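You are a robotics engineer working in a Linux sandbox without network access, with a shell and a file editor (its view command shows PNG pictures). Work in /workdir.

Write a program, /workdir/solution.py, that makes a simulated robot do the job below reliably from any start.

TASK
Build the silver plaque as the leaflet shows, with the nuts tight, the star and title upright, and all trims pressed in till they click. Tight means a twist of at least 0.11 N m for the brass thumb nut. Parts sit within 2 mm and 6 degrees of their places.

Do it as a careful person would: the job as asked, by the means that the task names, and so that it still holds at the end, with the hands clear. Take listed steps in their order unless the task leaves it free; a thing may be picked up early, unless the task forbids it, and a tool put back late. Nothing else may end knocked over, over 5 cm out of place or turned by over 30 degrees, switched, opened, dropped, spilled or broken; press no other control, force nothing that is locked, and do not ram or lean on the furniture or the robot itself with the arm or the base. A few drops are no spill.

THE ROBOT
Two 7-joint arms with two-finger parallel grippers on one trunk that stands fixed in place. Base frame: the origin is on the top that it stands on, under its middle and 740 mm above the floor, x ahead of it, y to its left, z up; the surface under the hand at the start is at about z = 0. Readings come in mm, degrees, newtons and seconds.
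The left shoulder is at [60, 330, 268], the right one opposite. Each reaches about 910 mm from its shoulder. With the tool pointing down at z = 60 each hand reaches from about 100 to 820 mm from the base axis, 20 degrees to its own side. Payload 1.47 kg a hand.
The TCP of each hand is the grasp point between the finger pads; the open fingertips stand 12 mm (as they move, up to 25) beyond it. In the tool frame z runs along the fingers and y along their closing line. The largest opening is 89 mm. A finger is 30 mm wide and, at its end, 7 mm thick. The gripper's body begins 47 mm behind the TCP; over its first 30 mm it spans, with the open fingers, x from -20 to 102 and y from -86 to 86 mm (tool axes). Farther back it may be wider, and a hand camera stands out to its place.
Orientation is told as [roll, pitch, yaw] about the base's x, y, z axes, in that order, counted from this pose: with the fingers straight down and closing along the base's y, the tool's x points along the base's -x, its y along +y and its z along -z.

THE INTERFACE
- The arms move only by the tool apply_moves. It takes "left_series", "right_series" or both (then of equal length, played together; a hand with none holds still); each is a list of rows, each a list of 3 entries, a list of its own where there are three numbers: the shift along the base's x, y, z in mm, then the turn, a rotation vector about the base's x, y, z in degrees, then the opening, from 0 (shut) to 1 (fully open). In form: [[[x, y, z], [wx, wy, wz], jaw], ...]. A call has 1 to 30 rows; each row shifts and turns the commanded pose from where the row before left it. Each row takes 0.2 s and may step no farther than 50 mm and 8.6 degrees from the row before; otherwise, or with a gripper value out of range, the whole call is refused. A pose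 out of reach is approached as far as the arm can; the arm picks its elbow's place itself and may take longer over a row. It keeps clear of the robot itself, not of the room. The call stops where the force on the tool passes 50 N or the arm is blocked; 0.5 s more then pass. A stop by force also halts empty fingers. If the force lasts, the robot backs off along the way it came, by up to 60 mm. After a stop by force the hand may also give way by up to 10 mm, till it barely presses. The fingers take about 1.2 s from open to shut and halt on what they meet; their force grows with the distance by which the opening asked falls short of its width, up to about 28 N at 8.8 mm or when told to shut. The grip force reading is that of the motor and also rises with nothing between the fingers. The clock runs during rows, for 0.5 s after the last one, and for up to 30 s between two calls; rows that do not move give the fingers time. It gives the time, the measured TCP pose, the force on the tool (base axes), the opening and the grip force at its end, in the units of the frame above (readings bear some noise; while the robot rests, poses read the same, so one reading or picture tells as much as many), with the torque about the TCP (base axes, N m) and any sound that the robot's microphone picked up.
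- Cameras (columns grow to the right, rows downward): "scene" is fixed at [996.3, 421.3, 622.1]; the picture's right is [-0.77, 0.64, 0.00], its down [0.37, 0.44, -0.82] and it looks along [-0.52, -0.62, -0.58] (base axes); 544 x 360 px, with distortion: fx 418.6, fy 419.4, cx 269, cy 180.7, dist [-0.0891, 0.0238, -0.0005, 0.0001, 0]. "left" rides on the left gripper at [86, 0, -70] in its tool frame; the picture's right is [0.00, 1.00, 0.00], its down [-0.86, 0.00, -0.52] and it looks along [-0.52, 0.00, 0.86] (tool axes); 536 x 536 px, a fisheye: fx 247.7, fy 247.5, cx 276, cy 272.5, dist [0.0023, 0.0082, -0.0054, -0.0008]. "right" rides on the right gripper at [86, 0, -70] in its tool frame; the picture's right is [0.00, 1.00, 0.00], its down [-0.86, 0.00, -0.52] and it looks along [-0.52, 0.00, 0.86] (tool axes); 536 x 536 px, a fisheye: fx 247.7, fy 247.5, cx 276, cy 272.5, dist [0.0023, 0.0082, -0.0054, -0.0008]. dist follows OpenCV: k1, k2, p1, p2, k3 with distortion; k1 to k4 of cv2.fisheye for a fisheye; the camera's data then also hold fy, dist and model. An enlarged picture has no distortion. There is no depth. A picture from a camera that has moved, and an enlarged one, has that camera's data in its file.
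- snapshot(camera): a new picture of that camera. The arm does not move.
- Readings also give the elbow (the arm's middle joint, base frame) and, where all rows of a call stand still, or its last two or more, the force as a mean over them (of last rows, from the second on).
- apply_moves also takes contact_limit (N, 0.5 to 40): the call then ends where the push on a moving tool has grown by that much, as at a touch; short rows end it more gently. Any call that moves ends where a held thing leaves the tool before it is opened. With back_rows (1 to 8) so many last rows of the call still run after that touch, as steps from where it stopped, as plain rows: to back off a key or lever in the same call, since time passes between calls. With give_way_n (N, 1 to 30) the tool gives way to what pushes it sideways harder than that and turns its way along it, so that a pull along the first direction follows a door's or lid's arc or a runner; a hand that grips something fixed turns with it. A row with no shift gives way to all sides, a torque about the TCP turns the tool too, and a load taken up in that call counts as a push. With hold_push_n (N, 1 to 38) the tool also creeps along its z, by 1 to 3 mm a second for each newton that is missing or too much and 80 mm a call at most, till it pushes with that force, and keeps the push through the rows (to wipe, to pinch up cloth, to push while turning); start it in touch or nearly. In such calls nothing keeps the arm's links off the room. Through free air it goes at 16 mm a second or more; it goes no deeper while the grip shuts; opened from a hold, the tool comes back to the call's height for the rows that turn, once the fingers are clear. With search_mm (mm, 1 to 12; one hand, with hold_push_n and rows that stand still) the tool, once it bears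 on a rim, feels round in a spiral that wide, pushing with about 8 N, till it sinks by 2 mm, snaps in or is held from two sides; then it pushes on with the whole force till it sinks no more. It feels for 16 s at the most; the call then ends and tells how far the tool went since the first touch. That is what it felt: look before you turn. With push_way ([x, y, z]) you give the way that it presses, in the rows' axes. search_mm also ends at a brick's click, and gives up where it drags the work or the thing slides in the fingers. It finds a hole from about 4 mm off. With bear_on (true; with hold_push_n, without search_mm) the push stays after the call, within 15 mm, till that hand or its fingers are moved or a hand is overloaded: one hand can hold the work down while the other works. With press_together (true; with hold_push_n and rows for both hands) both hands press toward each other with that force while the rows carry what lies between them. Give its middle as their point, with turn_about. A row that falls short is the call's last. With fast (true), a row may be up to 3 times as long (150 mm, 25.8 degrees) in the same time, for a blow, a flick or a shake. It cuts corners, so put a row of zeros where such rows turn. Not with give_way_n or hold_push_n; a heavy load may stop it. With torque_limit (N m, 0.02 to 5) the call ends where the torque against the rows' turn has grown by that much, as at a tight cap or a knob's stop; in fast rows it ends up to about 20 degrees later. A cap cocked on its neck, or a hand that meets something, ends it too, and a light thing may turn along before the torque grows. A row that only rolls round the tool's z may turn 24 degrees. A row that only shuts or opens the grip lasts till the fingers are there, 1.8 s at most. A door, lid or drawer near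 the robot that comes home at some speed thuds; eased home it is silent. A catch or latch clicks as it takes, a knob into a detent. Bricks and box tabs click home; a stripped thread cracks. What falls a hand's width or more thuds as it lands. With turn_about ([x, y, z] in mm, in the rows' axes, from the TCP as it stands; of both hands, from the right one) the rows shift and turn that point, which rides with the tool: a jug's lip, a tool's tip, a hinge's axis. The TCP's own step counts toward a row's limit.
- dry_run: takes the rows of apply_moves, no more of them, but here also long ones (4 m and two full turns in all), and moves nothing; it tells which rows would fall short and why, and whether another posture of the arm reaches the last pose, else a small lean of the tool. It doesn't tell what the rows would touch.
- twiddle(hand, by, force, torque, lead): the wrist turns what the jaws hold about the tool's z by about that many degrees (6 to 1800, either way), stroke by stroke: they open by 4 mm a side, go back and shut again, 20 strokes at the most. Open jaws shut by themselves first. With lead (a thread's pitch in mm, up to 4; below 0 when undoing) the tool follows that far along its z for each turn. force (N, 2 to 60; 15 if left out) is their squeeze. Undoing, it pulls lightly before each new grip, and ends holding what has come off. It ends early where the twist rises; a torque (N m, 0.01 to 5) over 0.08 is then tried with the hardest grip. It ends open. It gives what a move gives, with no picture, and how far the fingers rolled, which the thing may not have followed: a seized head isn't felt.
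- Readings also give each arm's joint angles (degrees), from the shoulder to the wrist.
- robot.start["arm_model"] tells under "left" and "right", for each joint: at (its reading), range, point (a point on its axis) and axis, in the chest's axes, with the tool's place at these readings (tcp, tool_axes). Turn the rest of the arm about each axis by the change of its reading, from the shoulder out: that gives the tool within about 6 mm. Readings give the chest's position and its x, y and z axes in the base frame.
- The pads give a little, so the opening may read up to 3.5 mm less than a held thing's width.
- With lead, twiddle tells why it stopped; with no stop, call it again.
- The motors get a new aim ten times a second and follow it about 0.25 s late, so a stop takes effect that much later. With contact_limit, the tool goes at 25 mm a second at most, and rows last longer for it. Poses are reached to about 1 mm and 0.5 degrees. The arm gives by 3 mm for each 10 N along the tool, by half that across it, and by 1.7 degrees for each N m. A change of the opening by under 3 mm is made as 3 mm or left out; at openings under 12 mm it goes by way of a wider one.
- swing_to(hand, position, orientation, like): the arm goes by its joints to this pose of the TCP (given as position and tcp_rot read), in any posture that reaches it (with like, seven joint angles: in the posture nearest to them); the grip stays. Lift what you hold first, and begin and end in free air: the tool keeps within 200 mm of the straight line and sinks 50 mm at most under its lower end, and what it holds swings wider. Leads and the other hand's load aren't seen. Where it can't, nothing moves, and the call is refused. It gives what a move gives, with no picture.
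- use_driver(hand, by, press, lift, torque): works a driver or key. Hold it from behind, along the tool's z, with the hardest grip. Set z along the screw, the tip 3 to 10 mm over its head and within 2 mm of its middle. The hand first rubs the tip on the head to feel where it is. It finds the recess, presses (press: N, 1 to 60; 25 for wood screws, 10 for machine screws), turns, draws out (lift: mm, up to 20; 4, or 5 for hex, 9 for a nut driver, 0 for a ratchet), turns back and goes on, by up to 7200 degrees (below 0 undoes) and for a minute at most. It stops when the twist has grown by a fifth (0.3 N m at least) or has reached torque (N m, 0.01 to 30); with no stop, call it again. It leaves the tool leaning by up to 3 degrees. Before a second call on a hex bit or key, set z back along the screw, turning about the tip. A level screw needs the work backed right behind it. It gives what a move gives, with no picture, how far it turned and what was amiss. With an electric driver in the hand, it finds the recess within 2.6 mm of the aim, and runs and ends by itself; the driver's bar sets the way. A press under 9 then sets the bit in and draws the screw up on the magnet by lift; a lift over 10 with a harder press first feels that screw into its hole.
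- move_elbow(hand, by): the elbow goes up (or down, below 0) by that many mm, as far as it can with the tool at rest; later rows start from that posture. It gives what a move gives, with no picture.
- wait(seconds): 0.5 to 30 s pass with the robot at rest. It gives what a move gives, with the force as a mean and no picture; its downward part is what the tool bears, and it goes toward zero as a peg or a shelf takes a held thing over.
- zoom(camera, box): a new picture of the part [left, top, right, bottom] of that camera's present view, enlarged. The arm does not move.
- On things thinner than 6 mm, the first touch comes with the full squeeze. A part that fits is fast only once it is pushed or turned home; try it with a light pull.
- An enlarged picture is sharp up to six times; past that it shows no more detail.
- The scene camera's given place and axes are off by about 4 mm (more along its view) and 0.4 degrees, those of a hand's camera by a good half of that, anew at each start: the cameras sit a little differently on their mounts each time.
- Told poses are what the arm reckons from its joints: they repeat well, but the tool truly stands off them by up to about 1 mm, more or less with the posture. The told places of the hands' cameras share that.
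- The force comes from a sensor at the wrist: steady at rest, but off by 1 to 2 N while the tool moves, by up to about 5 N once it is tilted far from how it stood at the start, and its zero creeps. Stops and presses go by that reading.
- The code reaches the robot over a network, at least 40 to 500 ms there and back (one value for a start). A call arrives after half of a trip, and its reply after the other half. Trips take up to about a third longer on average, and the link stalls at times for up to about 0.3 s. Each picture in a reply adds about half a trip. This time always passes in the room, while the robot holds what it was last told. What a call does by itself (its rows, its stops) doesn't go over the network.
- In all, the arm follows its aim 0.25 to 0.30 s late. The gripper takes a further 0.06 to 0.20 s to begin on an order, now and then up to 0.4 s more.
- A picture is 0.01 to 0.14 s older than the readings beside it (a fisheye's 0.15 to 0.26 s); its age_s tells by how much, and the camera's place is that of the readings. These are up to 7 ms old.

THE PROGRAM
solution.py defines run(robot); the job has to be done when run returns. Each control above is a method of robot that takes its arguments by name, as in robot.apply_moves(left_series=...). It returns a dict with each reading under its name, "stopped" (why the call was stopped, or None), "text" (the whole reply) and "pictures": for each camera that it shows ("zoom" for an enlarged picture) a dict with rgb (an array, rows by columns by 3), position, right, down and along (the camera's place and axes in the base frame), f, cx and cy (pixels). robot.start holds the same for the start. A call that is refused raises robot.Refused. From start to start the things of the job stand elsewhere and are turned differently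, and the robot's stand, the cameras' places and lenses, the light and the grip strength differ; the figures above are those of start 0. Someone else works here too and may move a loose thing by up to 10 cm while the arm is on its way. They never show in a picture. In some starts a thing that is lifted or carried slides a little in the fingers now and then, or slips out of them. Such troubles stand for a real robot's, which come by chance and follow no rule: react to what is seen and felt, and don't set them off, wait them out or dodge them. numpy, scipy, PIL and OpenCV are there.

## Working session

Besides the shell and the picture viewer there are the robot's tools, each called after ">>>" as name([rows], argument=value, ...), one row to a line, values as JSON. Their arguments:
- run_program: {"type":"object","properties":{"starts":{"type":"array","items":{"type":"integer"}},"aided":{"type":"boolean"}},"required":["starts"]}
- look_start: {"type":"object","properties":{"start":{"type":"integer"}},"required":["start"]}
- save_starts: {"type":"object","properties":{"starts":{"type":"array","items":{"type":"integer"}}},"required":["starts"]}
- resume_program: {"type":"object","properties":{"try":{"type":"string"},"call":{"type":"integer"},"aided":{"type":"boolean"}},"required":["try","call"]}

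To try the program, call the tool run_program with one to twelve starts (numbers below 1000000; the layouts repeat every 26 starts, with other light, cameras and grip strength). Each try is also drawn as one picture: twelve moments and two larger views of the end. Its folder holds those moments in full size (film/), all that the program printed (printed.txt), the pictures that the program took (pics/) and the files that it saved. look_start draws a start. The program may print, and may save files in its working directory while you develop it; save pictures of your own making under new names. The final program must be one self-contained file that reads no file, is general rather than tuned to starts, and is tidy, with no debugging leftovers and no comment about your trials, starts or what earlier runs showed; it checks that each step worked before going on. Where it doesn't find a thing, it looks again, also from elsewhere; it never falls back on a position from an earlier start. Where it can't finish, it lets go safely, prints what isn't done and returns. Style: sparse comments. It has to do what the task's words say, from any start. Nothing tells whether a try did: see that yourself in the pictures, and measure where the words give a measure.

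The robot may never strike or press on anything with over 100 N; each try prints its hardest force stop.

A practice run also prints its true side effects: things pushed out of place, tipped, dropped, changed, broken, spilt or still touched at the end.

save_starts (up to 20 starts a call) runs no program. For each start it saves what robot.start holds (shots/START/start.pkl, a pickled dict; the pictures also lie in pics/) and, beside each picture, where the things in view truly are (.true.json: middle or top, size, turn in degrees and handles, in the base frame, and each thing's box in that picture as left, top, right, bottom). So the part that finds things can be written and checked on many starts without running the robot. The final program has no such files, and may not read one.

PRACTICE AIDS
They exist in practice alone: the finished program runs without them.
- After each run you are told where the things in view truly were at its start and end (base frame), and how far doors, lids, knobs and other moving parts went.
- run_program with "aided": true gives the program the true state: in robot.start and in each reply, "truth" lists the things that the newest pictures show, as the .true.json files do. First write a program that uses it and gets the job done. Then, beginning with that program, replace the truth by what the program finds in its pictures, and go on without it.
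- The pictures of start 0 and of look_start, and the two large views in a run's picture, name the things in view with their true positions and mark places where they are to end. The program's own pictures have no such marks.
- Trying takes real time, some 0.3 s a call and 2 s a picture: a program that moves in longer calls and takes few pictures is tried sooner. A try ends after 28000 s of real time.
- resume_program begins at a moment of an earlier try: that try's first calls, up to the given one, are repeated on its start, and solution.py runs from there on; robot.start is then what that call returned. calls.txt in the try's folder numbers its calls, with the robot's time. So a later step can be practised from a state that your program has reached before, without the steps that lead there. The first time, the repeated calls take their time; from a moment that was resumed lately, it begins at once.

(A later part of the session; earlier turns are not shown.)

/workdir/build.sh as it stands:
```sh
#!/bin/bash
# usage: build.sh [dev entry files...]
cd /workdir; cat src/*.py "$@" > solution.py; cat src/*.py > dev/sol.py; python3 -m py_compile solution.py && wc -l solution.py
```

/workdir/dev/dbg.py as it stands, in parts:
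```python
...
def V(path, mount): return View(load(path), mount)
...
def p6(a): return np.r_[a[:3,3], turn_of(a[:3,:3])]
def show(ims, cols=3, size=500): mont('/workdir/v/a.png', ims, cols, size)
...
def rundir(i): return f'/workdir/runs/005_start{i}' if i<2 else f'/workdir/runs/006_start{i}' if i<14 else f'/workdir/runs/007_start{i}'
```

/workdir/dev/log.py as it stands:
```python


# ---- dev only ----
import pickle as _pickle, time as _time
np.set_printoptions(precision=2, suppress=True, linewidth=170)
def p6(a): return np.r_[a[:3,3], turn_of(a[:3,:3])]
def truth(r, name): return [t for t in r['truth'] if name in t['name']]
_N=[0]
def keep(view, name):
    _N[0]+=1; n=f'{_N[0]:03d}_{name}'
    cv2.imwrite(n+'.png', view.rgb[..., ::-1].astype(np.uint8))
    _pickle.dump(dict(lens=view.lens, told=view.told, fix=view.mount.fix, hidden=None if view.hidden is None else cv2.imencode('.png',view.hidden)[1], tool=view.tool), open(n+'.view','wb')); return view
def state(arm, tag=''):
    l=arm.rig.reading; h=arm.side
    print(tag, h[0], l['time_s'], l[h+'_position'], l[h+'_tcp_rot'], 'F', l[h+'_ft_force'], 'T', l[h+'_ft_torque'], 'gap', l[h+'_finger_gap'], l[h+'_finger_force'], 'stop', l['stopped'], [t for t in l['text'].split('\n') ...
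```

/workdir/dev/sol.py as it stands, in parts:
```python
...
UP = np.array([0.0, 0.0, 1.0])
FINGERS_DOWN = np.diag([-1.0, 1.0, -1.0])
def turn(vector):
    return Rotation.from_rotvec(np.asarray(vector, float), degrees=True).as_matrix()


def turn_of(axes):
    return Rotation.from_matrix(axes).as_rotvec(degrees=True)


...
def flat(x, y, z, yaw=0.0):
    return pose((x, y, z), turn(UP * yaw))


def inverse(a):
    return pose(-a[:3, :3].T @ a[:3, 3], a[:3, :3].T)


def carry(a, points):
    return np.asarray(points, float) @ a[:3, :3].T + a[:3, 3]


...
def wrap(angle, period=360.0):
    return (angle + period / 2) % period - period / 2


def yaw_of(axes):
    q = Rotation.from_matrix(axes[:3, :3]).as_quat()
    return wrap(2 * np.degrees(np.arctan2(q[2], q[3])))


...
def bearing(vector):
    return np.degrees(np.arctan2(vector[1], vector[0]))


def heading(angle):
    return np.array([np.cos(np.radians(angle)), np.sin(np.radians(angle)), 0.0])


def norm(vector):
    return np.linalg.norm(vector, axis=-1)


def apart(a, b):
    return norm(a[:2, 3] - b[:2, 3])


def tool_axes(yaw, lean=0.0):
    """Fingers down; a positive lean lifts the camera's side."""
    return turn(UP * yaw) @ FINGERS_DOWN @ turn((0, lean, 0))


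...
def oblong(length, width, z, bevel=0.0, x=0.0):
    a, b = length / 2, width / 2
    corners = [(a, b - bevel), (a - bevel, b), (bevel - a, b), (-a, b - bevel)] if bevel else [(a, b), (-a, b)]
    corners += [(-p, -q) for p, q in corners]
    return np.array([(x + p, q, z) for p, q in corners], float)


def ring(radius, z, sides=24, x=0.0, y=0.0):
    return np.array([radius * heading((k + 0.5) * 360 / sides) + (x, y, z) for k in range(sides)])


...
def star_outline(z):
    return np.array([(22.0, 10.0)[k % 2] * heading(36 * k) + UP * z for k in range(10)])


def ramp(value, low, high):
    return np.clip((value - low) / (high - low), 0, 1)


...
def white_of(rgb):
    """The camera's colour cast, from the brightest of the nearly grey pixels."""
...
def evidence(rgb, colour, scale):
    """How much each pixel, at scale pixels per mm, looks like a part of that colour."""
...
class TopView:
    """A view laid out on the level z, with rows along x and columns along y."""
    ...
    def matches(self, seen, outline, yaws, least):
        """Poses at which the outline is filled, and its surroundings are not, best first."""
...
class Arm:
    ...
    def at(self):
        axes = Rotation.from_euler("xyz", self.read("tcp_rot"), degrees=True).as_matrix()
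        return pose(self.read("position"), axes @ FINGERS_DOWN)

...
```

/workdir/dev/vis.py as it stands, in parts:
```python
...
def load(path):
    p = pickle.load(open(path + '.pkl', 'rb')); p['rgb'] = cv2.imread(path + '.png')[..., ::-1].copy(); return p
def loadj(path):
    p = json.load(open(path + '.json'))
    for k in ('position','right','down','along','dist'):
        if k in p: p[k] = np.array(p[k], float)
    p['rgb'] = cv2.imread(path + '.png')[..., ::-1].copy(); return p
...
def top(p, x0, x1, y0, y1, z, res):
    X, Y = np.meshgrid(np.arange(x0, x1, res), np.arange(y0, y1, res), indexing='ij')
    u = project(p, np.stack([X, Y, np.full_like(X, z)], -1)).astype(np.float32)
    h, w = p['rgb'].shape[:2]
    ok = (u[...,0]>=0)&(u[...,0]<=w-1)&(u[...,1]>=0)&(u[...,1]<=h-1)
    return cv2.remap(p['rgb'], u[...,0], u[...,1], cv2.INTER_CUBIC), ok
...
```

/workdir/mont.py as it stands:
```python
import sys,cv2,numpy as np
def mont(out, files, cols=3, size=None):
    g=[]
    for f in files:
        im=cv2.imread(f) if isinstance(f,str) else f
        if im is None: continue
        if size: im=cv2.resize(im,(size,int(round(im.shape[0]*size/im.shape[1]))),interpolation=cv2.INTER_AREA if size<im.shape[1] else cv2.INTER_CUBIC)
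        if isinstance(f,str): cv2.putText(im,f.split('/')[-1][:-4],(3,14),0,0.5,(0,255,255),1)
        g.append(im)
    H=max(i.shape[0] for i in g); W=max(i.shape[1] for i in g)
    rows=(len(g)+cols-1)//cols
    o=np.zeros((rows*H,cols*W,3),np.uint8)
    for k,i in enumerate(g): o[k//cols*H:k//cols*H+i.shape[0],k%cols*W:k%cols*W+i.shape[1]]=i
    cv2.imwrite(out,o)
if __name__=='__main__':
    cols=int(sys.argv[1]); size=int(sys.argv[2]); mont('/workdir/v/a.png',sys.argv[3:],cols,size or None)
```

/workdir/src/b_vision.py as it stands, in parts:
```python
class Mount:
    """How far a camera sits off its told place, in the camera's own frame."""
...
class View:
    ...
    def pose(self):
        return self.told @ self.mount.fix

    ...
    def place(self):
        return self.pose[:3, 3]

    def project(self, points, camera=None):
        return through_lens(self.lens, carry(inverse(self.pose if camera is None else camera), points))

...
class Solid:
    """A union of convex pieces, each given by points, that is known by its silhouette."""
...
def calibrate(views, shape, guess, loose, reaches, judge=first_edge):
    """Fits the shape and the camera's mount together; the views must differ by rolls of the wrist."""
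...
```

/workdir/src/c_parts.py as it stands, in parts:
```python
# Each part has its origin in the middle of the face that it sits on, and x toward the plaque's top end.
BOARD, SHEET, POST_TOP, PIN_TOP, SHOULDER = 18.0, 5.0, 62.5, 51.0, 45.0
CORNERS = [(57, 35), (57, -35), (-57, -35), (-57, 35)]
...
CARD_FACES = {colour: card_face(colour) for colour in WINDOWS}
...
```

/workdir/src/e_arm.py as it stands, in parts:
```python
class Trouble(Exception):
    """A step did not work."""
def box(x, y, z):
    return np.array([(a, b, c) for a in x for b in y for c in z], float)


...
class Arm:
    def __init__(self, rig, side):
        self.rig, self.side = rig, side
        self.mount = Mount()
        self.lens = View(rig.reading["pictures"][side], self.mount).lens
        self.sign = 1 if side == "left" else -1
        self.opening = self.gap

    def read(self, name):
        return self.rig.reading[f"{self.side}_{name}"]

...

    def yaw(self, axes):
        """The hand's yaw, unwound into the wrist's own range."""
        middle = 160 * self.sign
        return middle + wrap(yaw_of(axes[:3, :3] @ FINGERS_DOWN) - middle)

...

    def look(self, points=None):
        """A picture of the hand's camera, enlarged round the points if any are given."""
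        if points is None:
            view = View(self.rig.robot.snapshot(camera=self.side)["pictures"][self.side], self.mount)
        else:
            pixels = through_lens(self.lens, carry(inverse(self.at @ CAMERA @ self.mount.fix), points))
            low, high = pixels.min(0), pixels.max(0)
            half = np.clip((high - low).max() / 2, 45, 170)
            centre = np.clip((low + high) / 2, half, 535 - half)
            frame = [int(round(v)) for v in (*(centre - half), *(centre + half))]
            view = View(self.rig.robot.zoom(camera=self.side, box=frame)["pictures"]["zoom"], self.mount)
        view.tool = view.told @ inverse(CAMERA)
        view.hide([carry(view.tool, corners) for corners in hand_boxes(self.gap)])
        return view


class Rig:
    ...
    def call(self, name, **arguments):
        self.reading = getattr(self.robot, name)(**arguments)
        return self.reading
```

View /workdir/v/a.png

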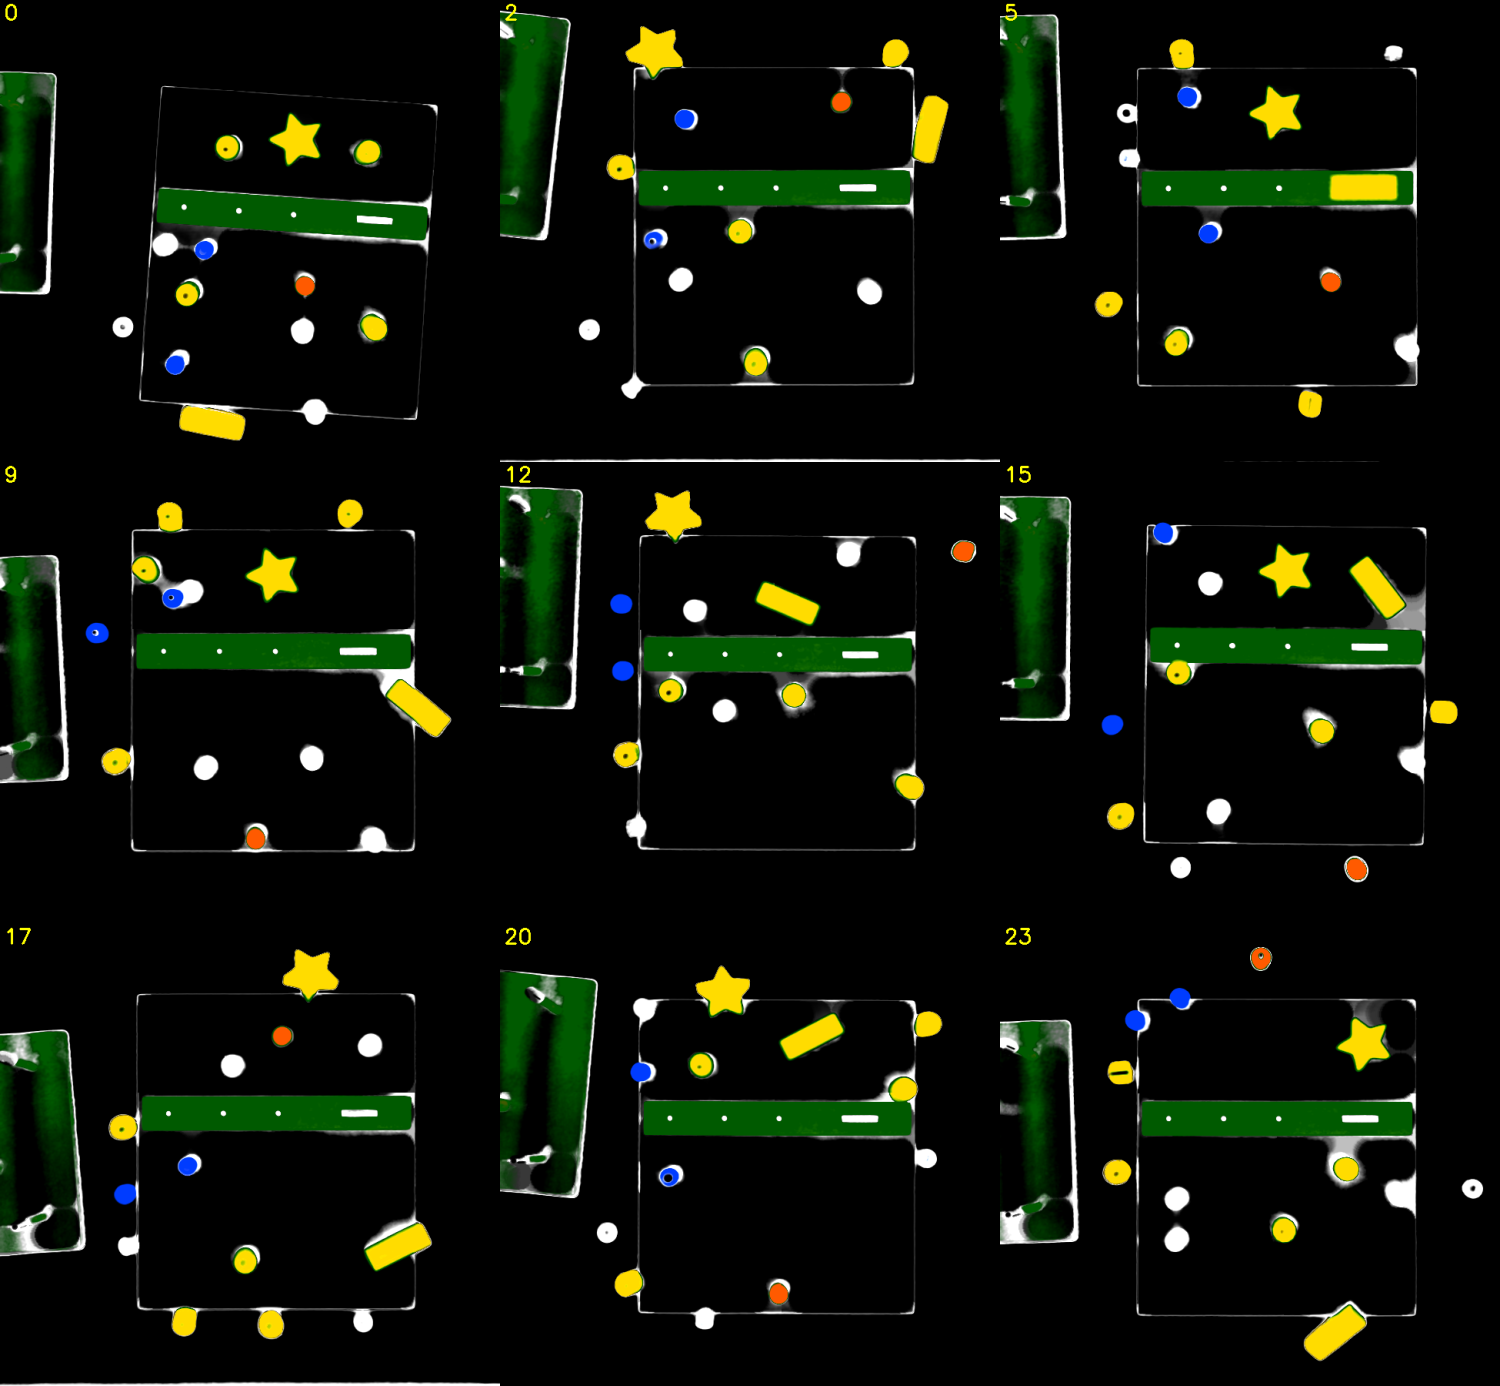

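```bash
cd /workdir; cat > /tmp/t6.py <<'E'
import sys; sys.path.insert(0,'/workdir/dev')
from dbg import *
def rim(top, at):
    rays=np.array([heading(a) for a in range(0,360,15)]); r=np.arange(3.5,12,top.cell)
    p=(at[:3,3]+rays[:,None]*r[:,None]); u=((p[...,:2]-top.low)/top.cell).astype(np.float32)
    prof=cv2.remap(cv2.GaussianBlur(top.rgb,(0,0),.8),u[...,1],u[...,0],cv2.INTER_LINEAR)
    ch=norm(prof[:,3:]-prof[:,:-3])/(prof[:,3:].mean(-1)+prof[:,:-3].mean(-1)+40)
    return np.mean(ramp(ch.max(1),.08,.2))
for i in range(26):
    m=Mount(); vs=[V(f'{rundir(i)}/t{a}',m) for a in ('00','01','10','11')]; m.white=white_of(np.vstack([v.rgb for v in vs]))
    T=json.load(open(f'shots/{i}/pics/000_scene.true.json'))['things']; pb=[t for t in T if 'plaque' in t['name']][0]
    P=flat(*pb['centre'][:2],0,pb['yaw']+90)
    yc=vs[0].place[1]; F={}
    for v in vs:
        t=TopView(v,(305,yc-195),(660,yc+195),10); e={c:evidence(t.rgb,c,1/t.cell) for c in ('gold','red','blue','black')}
        for k,c,o,y in [('title','gold',oblong(18,50,0),np.arange(0,180,10)),('star','gold',star_outline(0),np.arange(0,72,9)),('nut','gold',ring(9,0),[0]),('red','red',ring(7,0),[0]),('blue','blue',ring(7,0),[0]),('collar','black',ring(7.5,0),[0])]:
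            for s,a in t.matches(e[c],o,y,.25):
                l=carry(inverse(P),a[:3,3])
                if abs(l[0])<85 and abs(l[1])<63: continue
                if k=='collar': s=(s*rim(t,a),s)
                else: s=(s,s)
                F.setdefault(k,[]).append((s,a))
    line=f'{i:2d} '
    for k,n in [('title',1),('star',1),('nut',4),('red',1),('blue',2),('collar',4)]:
        out=[]
        for s,a in sorted(F.get(k,[]),key=lambda x:-x[0][0]):
            if all(apart(a,b)>12 for _,b in out): out.append((s,a))
        tt=[t for t in T if k in t['name']] if k in('nut','collar') else []
        err=max([min(norm(a[:2,3]-t['centre'][:2]) for s,a in out[:n]) for t in tt]+[0])
        line+=f' {k} {out[n-1][0][0]:.2f}/{out[n][0][0] if len(out)>n else 0:.2f}'+(f' e{err:.0f}' if tt else '')
    print(line)
E
time python3 /tmp/t6.py
```

```text
 0  title 0.96/0.46 star 0.97/0.63 nut 0.84/0.78 e112 red 0.95/0.00 blue 0.97/0.00 collar 0.87/0.41 e3
 1  title 0.92/0.47 star 0.93/0.54 nut 0.80/0.70 e5 red 0.97/0.00 blue 0.99/0.00 collar 0.80/0.27 e5
 2  title 0.93/0.47 star 0.92/0.57 nut 0.89/0.69 e5 red 0.97/0.00 blue 0.72/0.00 collar 0.83/0.30 e6
 3  title 0.83/0.45 star 0.97/0.47 nut 0.79/0.70 e4 red 0.98/0.00 blue 0.97/0.00 collar 0.85/0.31 e6
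 4  title 0.86/0.57 star 0.93/0.62 nut 0.83/0.71 e3 red 0.89/0.00 blue 0.95/0.00 collar 0.71/0.34 e3
 5  title 0.98/0.46 star 0.98/0.54 nut 0.85/0.69 e5 red 0.97/0.00 blue 0.99/0.00 collar 0.66/0.27 e5
 6  title 0.88/0.46 star 0.91/0.49 nut 0.83/0.71 e5 red 0.99/0.00 blue 0.97/0.00 collar 0.72/0.29 e4
 7  title 0.97/0.44 star 0.96/0.55 nut 0.76/0.68 e4 red 0.89/0.00 blue 0.99/0.00 collar 0.83/0.35 e4
 8  title 0.93/0.47 star 0.93/0.51 nut 0.82/0.71 e4 red 0.97/0.00 blue 0.74/0.00 collar 0.66/0.40 e2
 9  title 0.96/0.45 star 0.97/0.55 nut 0.88/0.70 e7 red 0.98/0.00 blue 0.93/0.00 collar 0.81/0.30 e4
10  title 0.61/0.43 star 0.99/0.52 nut 0.90/0.73 e2 red 0.98/0.00 blue 0.94/0.00 collar 0.71/0.30 e2
11  title 0.95/0.45 star 0.92/0.55 nut 0.81/0.68 e3 red 0.94/0.00 blue 0.93/0.00 collar 0.76/0.23 e5
12  title 0.85/0.46 star 0.93/0.48 nut 0.77/0.75 e2 red 1.00/0.00 blue 0.99/0.00 collar 0.83/0.24 e4
13  title 0.92/0.53 star 0.96/0.52 nut 0.87/0.71 e3 red 0.89/0.00 blue 0.66/0.00 collar 0.79/0.37 e3
14  title 0.98/0.50 star 0.98/0.54 nut 0.87/0.68 e5 red 0.96/0.00 blue 0.94/0.00 collar 0.84/0.23 e6
15  title 0.92/0.42 star 0.98/0.52 nut 0.88/0.71 e4 red 0.99/0.00 blue 1.00/0.00 collar 0.75/0.27 e4
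16  title 0.92/0.44 star 0.98/0.52 nut 0.86/0.71 e1 red 0.86/0.00 blue 0.97/0.00 collar 0.86/0.39 e2
17  title 0.90/0.46 star 0.91/0.52 nut 0.83/0.72 e5 red 0.94/0.00 blue 0.97/0.00 collar 0.76/0.30 e6
18  title 0.87/0.48 star 0.88/0.51 nut 0.89/0.71 e2 red 0.96/0.00 blue 0.97/0.00 collar 0.70/0.33 e3
19  title 0.88/0.43 star 0.96/0.50 nut 0.80/0.72 e2 red 0.98/0.00 blue 0.98/0.00 collar 0.86/0.31 e3
20  title 0.84/0.46 star 0.94/0.48 nut 0.80/0.70 e3 red 0.96/0.00 blue 0.72/0.00 collar 0.67/0.33 e4
21  title 0.96/0.47 star 0.99/0.57 nut 0.90/0.69 e3 red 0.98/0.00 blue 0.65/0.00 collar 0.81/0.37 e5
22  title 0.97/0.47 star 0.97/0.53 nut 0.81/0.68 e6 red 0.90/0.00 blue 0.97/0.00 collar 0.57/0.34 e7
23  title 0.93/0.42 star 0.98/0.60 nut 0.85/0.66 e3 red 0.89/0.00 blue 1.00/0.00 collar 0.62/0.28 e2
24  title 0.97/0.45 star 0.95/0.53 nut 0.77/0.68 e3 red 0.98/0.00 blue 0.96/0.00 collar 0.79/0.13 e3
25  title 0.94/0.49 star 0.93/0.54 nut 0.83/0.71 e2 red 0.96/0.00 blue 0.96/0.00 collar 0.71/0.30 e3
real	1m47.337s
user	1m46.718s
sys	0m1.021s
```

```bash
cd /workdir; cat > /tmp/t7.py <<'E'
import sys; sys.path.insert(0,'/workdir/dev')
from dbg import *
ims=[]
for i in (0,2,9,12,17,20):
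    m=Mount(); v=V(f'{rundir(i)}/P',m); print(i,v.place)
    ims.append(v.rgb[...,::-1].astype(np.uint8))
    s=View(loadj(f'shots/{i}/pics/000_scene'),Mount()); ims.append(cv2.resize(s.rgb[:,100:][...,::-1].astype(np.uint8),(661,536))[:,125:])
show(ims,4,460)
E
python3 /tmp/t7.py
```

```text
Traceback (most recent call last):
  File "/tmp/t7.py", line 5, in <module>
    m=Mount(); v=V(f'{rundir(i)}/P',m); print(i,v.place)
                 ~^^^^^^^^^^^^^^^^^^^^
  File "/workdir/dev/dbg.py", line 7, in V
    def V(path, mount): return View(load(path), mount)
                                    ~~~~^^^^^^
  File "/workdir/dev/vis.py", line 3, in load
    p = pickle.load(open(path + '.pkl', 'rb')); p['rgb'] = cv2.imread(path + '.png')[..., ::-1].copy(); return p
                    ~~~~^^^^^^^^^^^^^^^^^^^^^
FileNotFoundError: [Errno 2] No such file or directory: '/workdir/runs/005_start0/P.pkl'
```

View /workdir/v/a.png

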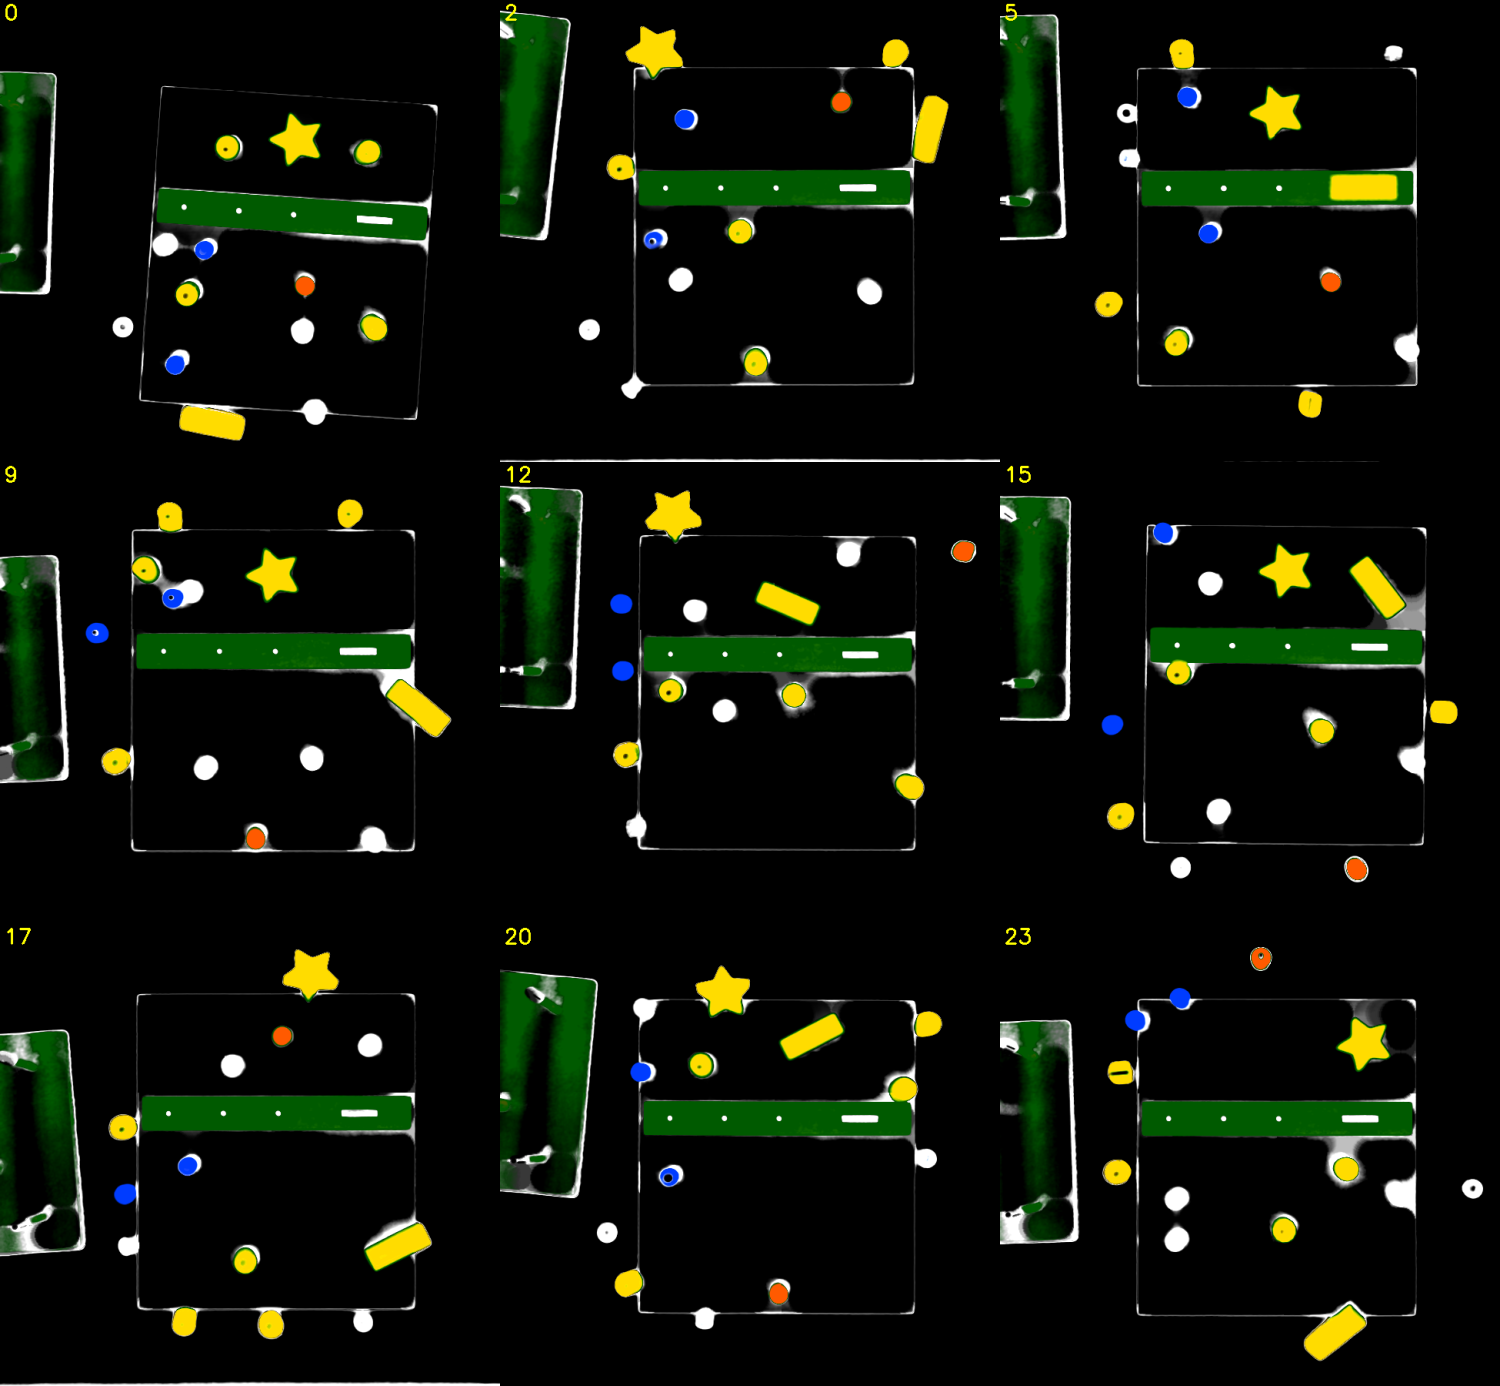

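```bash
cd /workdir; ls runs/005_start0 runs/006_start9 | grep png | tr '\n' ' '; cat > /tmp/t7.py <<'E'
import sys; sys.path.insert(0,'/workdir/dev')
from dbg import *
ims=[]
for i in (0,1,2,9,12,17,20,22):
    v=View(loadj(f'shots/{i}/pics/000_left'),Mount()); t=TopView(v,(100,-350),(700,650),0,1.25)
    im=np.clip(t.rgb,0,255).astype(np.uint8)[...,::-1].copy()
    for x in (250,300,350): cv2.line(im,(0,int((x-100)/1.25)),(800,int((x-100)/1.25)),(0,255,255),1)
    for y in range(-300,700,100): cv2.putText(im,str(y),(int((y+350)/1.25),470),0,.4,(0,255,255),1)
    cv2.putText(im,f'{i} {v.place.round()}',(5,15),0,.5,(0,0,255),2); ims.append(im)
show(ims[:6],2,800)
E
python3 /tmp/t7.py
```

```text
L.png R.png cards.png film.png plaque.png t00.png t01.png t10.png t11.png L.png P.png R.png c00.png c01.png c02.png c10.png c11.png c12.png film.png plaque.png t00.png t01.png t10.png t11.png 
```

View /workdir/v/a.png

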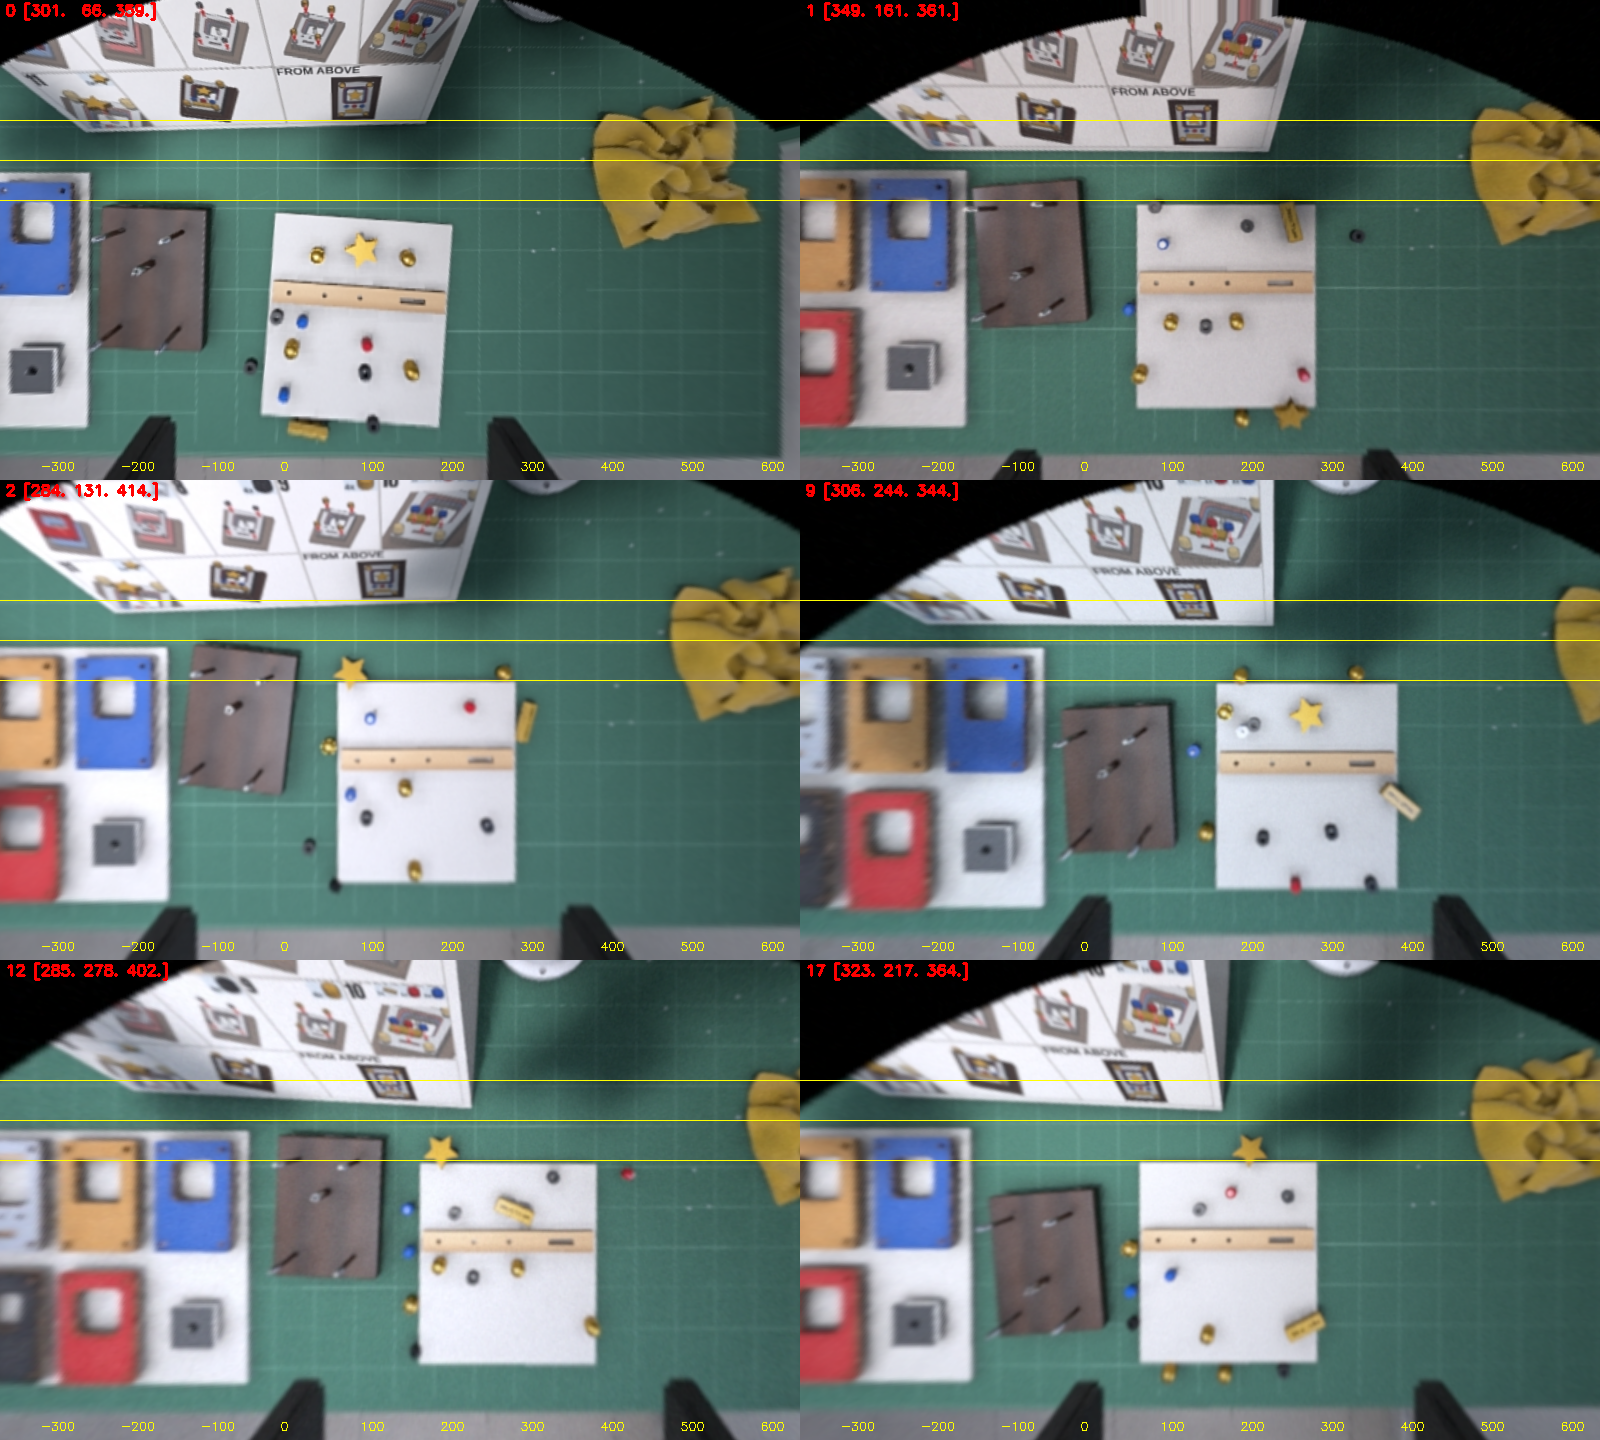

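```bash
cd /workdir; python3 - <<'E'
import sys; sys.path.insert(0,'/workdir/dev')
from dbg import *
from scipy.optimize import least_squares as ls
v=View(loadj('shots/0/pics/000_scene'),Mount())
b=ls(lambda p:v.project(np.array([p[0],p[1],0.]))-[497,222],[250,170]).x; print(b)
print(ls(lambda p:v.project(np.array([p[0],b[1],p[1]]))-[524,101],[200,250]).x)
E
python3 - <<'E'
s=open('/workdir/src/e_arm.py').read()
a=s.index('    def yaw(self, axes):'); b=s.index('    def look(self')
s=s[:a]+'''    def middle(self, place):
        """The yaw at which the wrist is near the middle of its range, over that place."""
        return 180 * self.sign + bearing(place[:2] - self.shoulder[:2])

    def rows(self, goals, step=48.0):
        """Rows from the commanded pose through the goals, which keep the wrist in its range."""
        rows, last = [], self.aim
        near = self.middle(last[:3, 3]) + self.sign * self.read("joint angles")[6]
        for goal in goals:
            yaws = [around + wrap(yaw_of(a[:3, :3] @ FINGERS_DOWN) - around)
                    for a, around in ((last, near), (goal, self.middle(goal[:3, 3])))]
            leans = [turn(-UP * yaw) @ a[:3, :3] for yaw, a in zip(yaws, (last, goal))]
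            lean, shift = turn_of(leans[1] @ leans[0].T), goal[:3, 3] - last[:3, 3]
            rolls = norm(shift) + norm(lean) + abs(last[2, 2] + 1) < 1e-6
            swing = np.hypot(yaws[1] - yaws[0], norm(lean)) / (23.0 if rolls else 8.2)
            count = int(np.ceil(max(norm(shift) / step, swing, 1e-6)))
            axes = [turn(UP * np.interp(k, (0, 1), yaws)) @ turn(lean * k) @ leans[0]
                    for k in np.linspace(0, 1, count + 1)]
            rows += [self.row(shift / count, turn_of(b @ a.T)) for a, b in zip(axes, axes[1:])]
            last, near = goal, yaws[1]
        return rows

    def row(self, shift=(0, 0, 0), by=(0, 0, 0)):
        return [[round(float(v), 4) for v in shift], [round(float(v), 4) for v in by],
                float(np.clip(self.opening / 89, 0, 1))]

    def play(self, rows, aim=None, **options):
        """Runs the rows, which end at aim if that is known, and tells why they stopped, if they did."""
        for first in range(0, len(rows), 30):
            stopped = self.rig.call("apply_moves", **{f"{self.side}_series": rows[first:first + 30]},
                                    **options)["stopped"]
            if stopped:
                break
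        self.aim = self.at if stopped or aim is None else aim
        return stopped

    def off(self, goal, point=(0, 0, 0)):
        """The shift of a point of the tool, and the turn, that are still missing to goal."""
        at = self.at
        return carry(goal, point) - carry(at, point), turn_of(goal[:3, :3] @ at[:3, :3].T)

    def go(self, *goals, step=48.0, opening=None):
        if opening is not None:
            self.opening = opening
        for _ in range(3):
            stopped = self.play(self.rows(goals, step) + [self.row()], goals[-1])
            shift, angle = map(norm, self.off(goals[-1]))
            if stopped or (shift < 2.5 and angle < 1.5):
                break
            self.aim, goals = self.at, goals[-1:]
        if stopped or shift > 4 or angle > 3:
            raise Trouble(f"the {self.side} hand did not get to {goals[-1][:3, 3].round()}")

    def settle(self, point=(0, 0, 25)):
        """Takes out what the arm is still off its aim; it ignores steps of a millimetre, so it comes anew."""
        for _ in range(3):
            shift, angle = self.off(self.aim, point)
            if norm(shift[:2]) < 0.3 and abs(shift[2]) < 0.6 and norm(angle) < 0.35:
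                return
            shift -= np.cross(np.radians(angle), self.aim[:3, :3] @ point)
            away = np.cross(UP, heading(bearing(self.aim[:3, 3] - self.shoulder))) + 3 * UP
            self.play([self.row(shift + away, angle + UP), self.row(-away, -UP), self.row()], self.aim)

    def feel(self, goal, limit=2.0, step=1.2):
        """Moves slowly toward goal and tells whether something was met on the way."""
        return bool(self.play(self.rows([goal], step), goal, contact_limit=limit))

    def grip(self, opening):
        self.opening = opening
        self.play([self.row()], self.aim)

'''+s[b:]
s=s.replace('''        self.opening = self.gap
''','''        self.shoulder = np.array([60.0, 330.0 * self.sign, 268.0])
        self.opening, self.aim = self.gap, self.at
''')
open('/workdir/src/e_arm.py','w').write(s)
s=open('/workdir/src/d_finding.py').read()
s+='''
    def rim(self, at):
        """The share of the way round a small thing on which it has a sharp edge."""
        rays = np.array([heading(angle) for angle in range(0, 360, 15)])
        cells = ((at[:2, 3] + rays[:, None, :2] * np.arange(3.5, 12, self.cell)[:, None] - self.low) / self.cell)
        cells = cells.astype(np.float32)
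        profile = cv2.remap(cv2.GaussianBlur(self.rgb, (0, 0), 0.8), cells[..., 1], cells[..., 0], cv2.INTER_LINEAR)
        change = norm(profile[:, 3:] - profile[:, :-3]) / ((profile[:, 3:] + profile[:, :-3]).mean(-1) + 40)
        return float(np.mean(ramp(change.max(1), 0.08, 0.2)))

    def small_parts(self):
        """(kind, score, pose) of all that looks like a small part."""
        seen = {colour: evidence(self.rgb, colour, 1 / self.cell) for colour in ("gold", "red", "blue", "black")}
        found = []
        for kind in (TITLE, STAR, NUT, RED_GEM, BLUE_GEM, COLLAR):
            yaws = np.arange(0, kind.period or 1, 9)
            for score, at in self.matches(seen[kind.colour], kind.outline, yaws, 0.66 if kind.period else 0.45):
                score *= self.rim(at) if kind is COLLAR else 1
                if score > 0.42:
                    found.append((kind, score, at))
                    corners = (carry(at, kind.outline)[:, 1::-1] - self.low[::-1]) / self.cell
                    for image in seen.values():
                        cv2.fillPoly(image, [corners.round().astype(np.int32)], 0)
        return found
'''
open('/workdir/src/d_finding.py','w').write(s)
s=open('/workdir/src/c_parts.py').read()
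s=s.replace("BOARD, SHEET, POST_TOP, PIN_TOP, SHOULDER = 18.0,","BOARD, SHEET, POST_TOP, PIN_TOP, SHOULDER = 20.0,")
s+='''

def turned_solid(*rings):
    return Solid([np.concatenate([ring(radius, z) for radius, z in rings])])


def star_solid(thickness):
    corners = star_outline(0)
    points = [corners[[(k - 1) % 10, k, k + 1]] for k in range(0, 10, 2)]
    pieces = [np.vstack([point, -0.3 * point[1]]) for point in points]
    return Solid([np.vstack([piece, piece + UP * thickness]) for piece in pieces])


class Kind:
    """A kind of small part; period is the turn after which it looks the same, 0 if it is round."""

    def __init__(self, name, colour, solid, outline, period):
        self.name, self.colour, self.solid, self.outline, self.period = name, colour, solid, outline, period
        self.height = solid.points[:, 2].max()


GEM_SOLID = turned_solid((6.95, 0), (6.95, 8.5), (4.0, 11.5))
COLLAR = Kind("collar", "black", turned_solid((8, 0), (8, 8)), ring(7.5, 0), 0)
NUT = Kind("nut", "gold", turned_solid((9, 0), (9, 11.5), (6.5, 14.2), (3.5, 15.6), (0.5, 16)), ring(9, 0), 0)
RED_GEM = Kind("red gem", "red", GEM_SOLID, ring(7, 0), 0)
BLUE_GEM = Kind("blue gem", "blue", GEM_SOLID, ring(7, 0), 0)
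TITLE = Kind("title", "gold", Solid([np.vstack([oblong(18, 50, z) for z in (0, 6)])]), oblong(18, 50, 0), 180)
STAR = Kind("star", "gold", star_solid(10), star_outline(0), 72)
'''
open('/workdir/src/c_parts.py','w').write(s)
E
cat >> dev/log.py <<'E'
def eye(P,yaw,z): return pose((P[0],P[1],z)-tool_axes(yaw)@[86,0,0],tool_axes(yaw))
def around(shape,at,m=8):
    lo,hi=shape.points.min(0)-[m,m,0],shape.points.max(0)+[m,m,0]
    return carry(at,box(*[np.linspace(a,b,3) for a,b in zip(lo,hi)]))
E
cat > dev/e8.py <<'E'
def run(robot):
    rig=Rig(robot); T=robot.start; R=rig.right; L=rig.left
    pb=truth(T,'plaque')[0]; P=flat(*pb['centre'][:2],0,pb['yaw']+90)
    L.mount.white=white_of(View(T['pictures']['left'],L.mount).rgb)
    R.go(pose((400,-520,300),tool_axes(-90)))
    c=truth(T,'blue window')[0]['centre']; at=flat(c[0],c[1],14,180); f=CARD_FACES['blue']; vs=[]
    L.opening=30
    for g in [pose((c[0],c[1],150),tool_axes(y)) for y in (80,170,260)]+[eye(c,270,130)]:
        L.go(g); vs.append(keep(L.look(around(f,at)),'cal'))
    at,q=calibrate(vs,f,at,(9,9,.3,.1,.1,3),(6,4,2,1,1)); print('cal',p6(at),q,p6(L.mount.fix))
    found=[]
    for x,y in [(400,150),(560,150),(560,330),(400,330)]:
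        c=np.array([x,P[1,3]+y,10]); L.go(pose((x,c[1],230),tool_axes(180)))
        v=keep(L.look(c+box((-100,0,100),(-110,0,110),(0,))),'tile')
        for k,s,a in TopView(v,(max(c[0]-120,305),c[1]-130),c+(120,130,0),10).small_parts():
            l=carry(inverse(P),a[:3,3])
            if abs(l[0])>85 or abs(l[1])>63: found.append((k,s,a))
    out=[]
    for k,s,a in sorted(found,key=lambda f:-f[1]):
        if all(apart(a,b)>12 for _,_,b in out): out.append((k,s,a))
    yaws=[90,180,270]
    for n,(k,s,a) in enumerate(out):
        print(k.name,round(s,2),p6(a)); r=22 if not k.period else 36
        for yaw in yaws:
            L.go(pose((*a[:2,3],100),tool_axes(yaw))); v=L.look(a[:3,3]+box((-r,r),(-r,r),(0,))); keep(v,f'p{n:02d}_'+k.name.replace(' ',''))
        yaws.reverse()
    _pickle.dump(([(k.name,s,a) for k,s,a in out],L.mount.white),open('found.pkl','wb'))
E
./build.sh dev/log.py dev/e8.py
```

```text
[136.09 215.81]
[267.23 339.52]
672 solution.py
```

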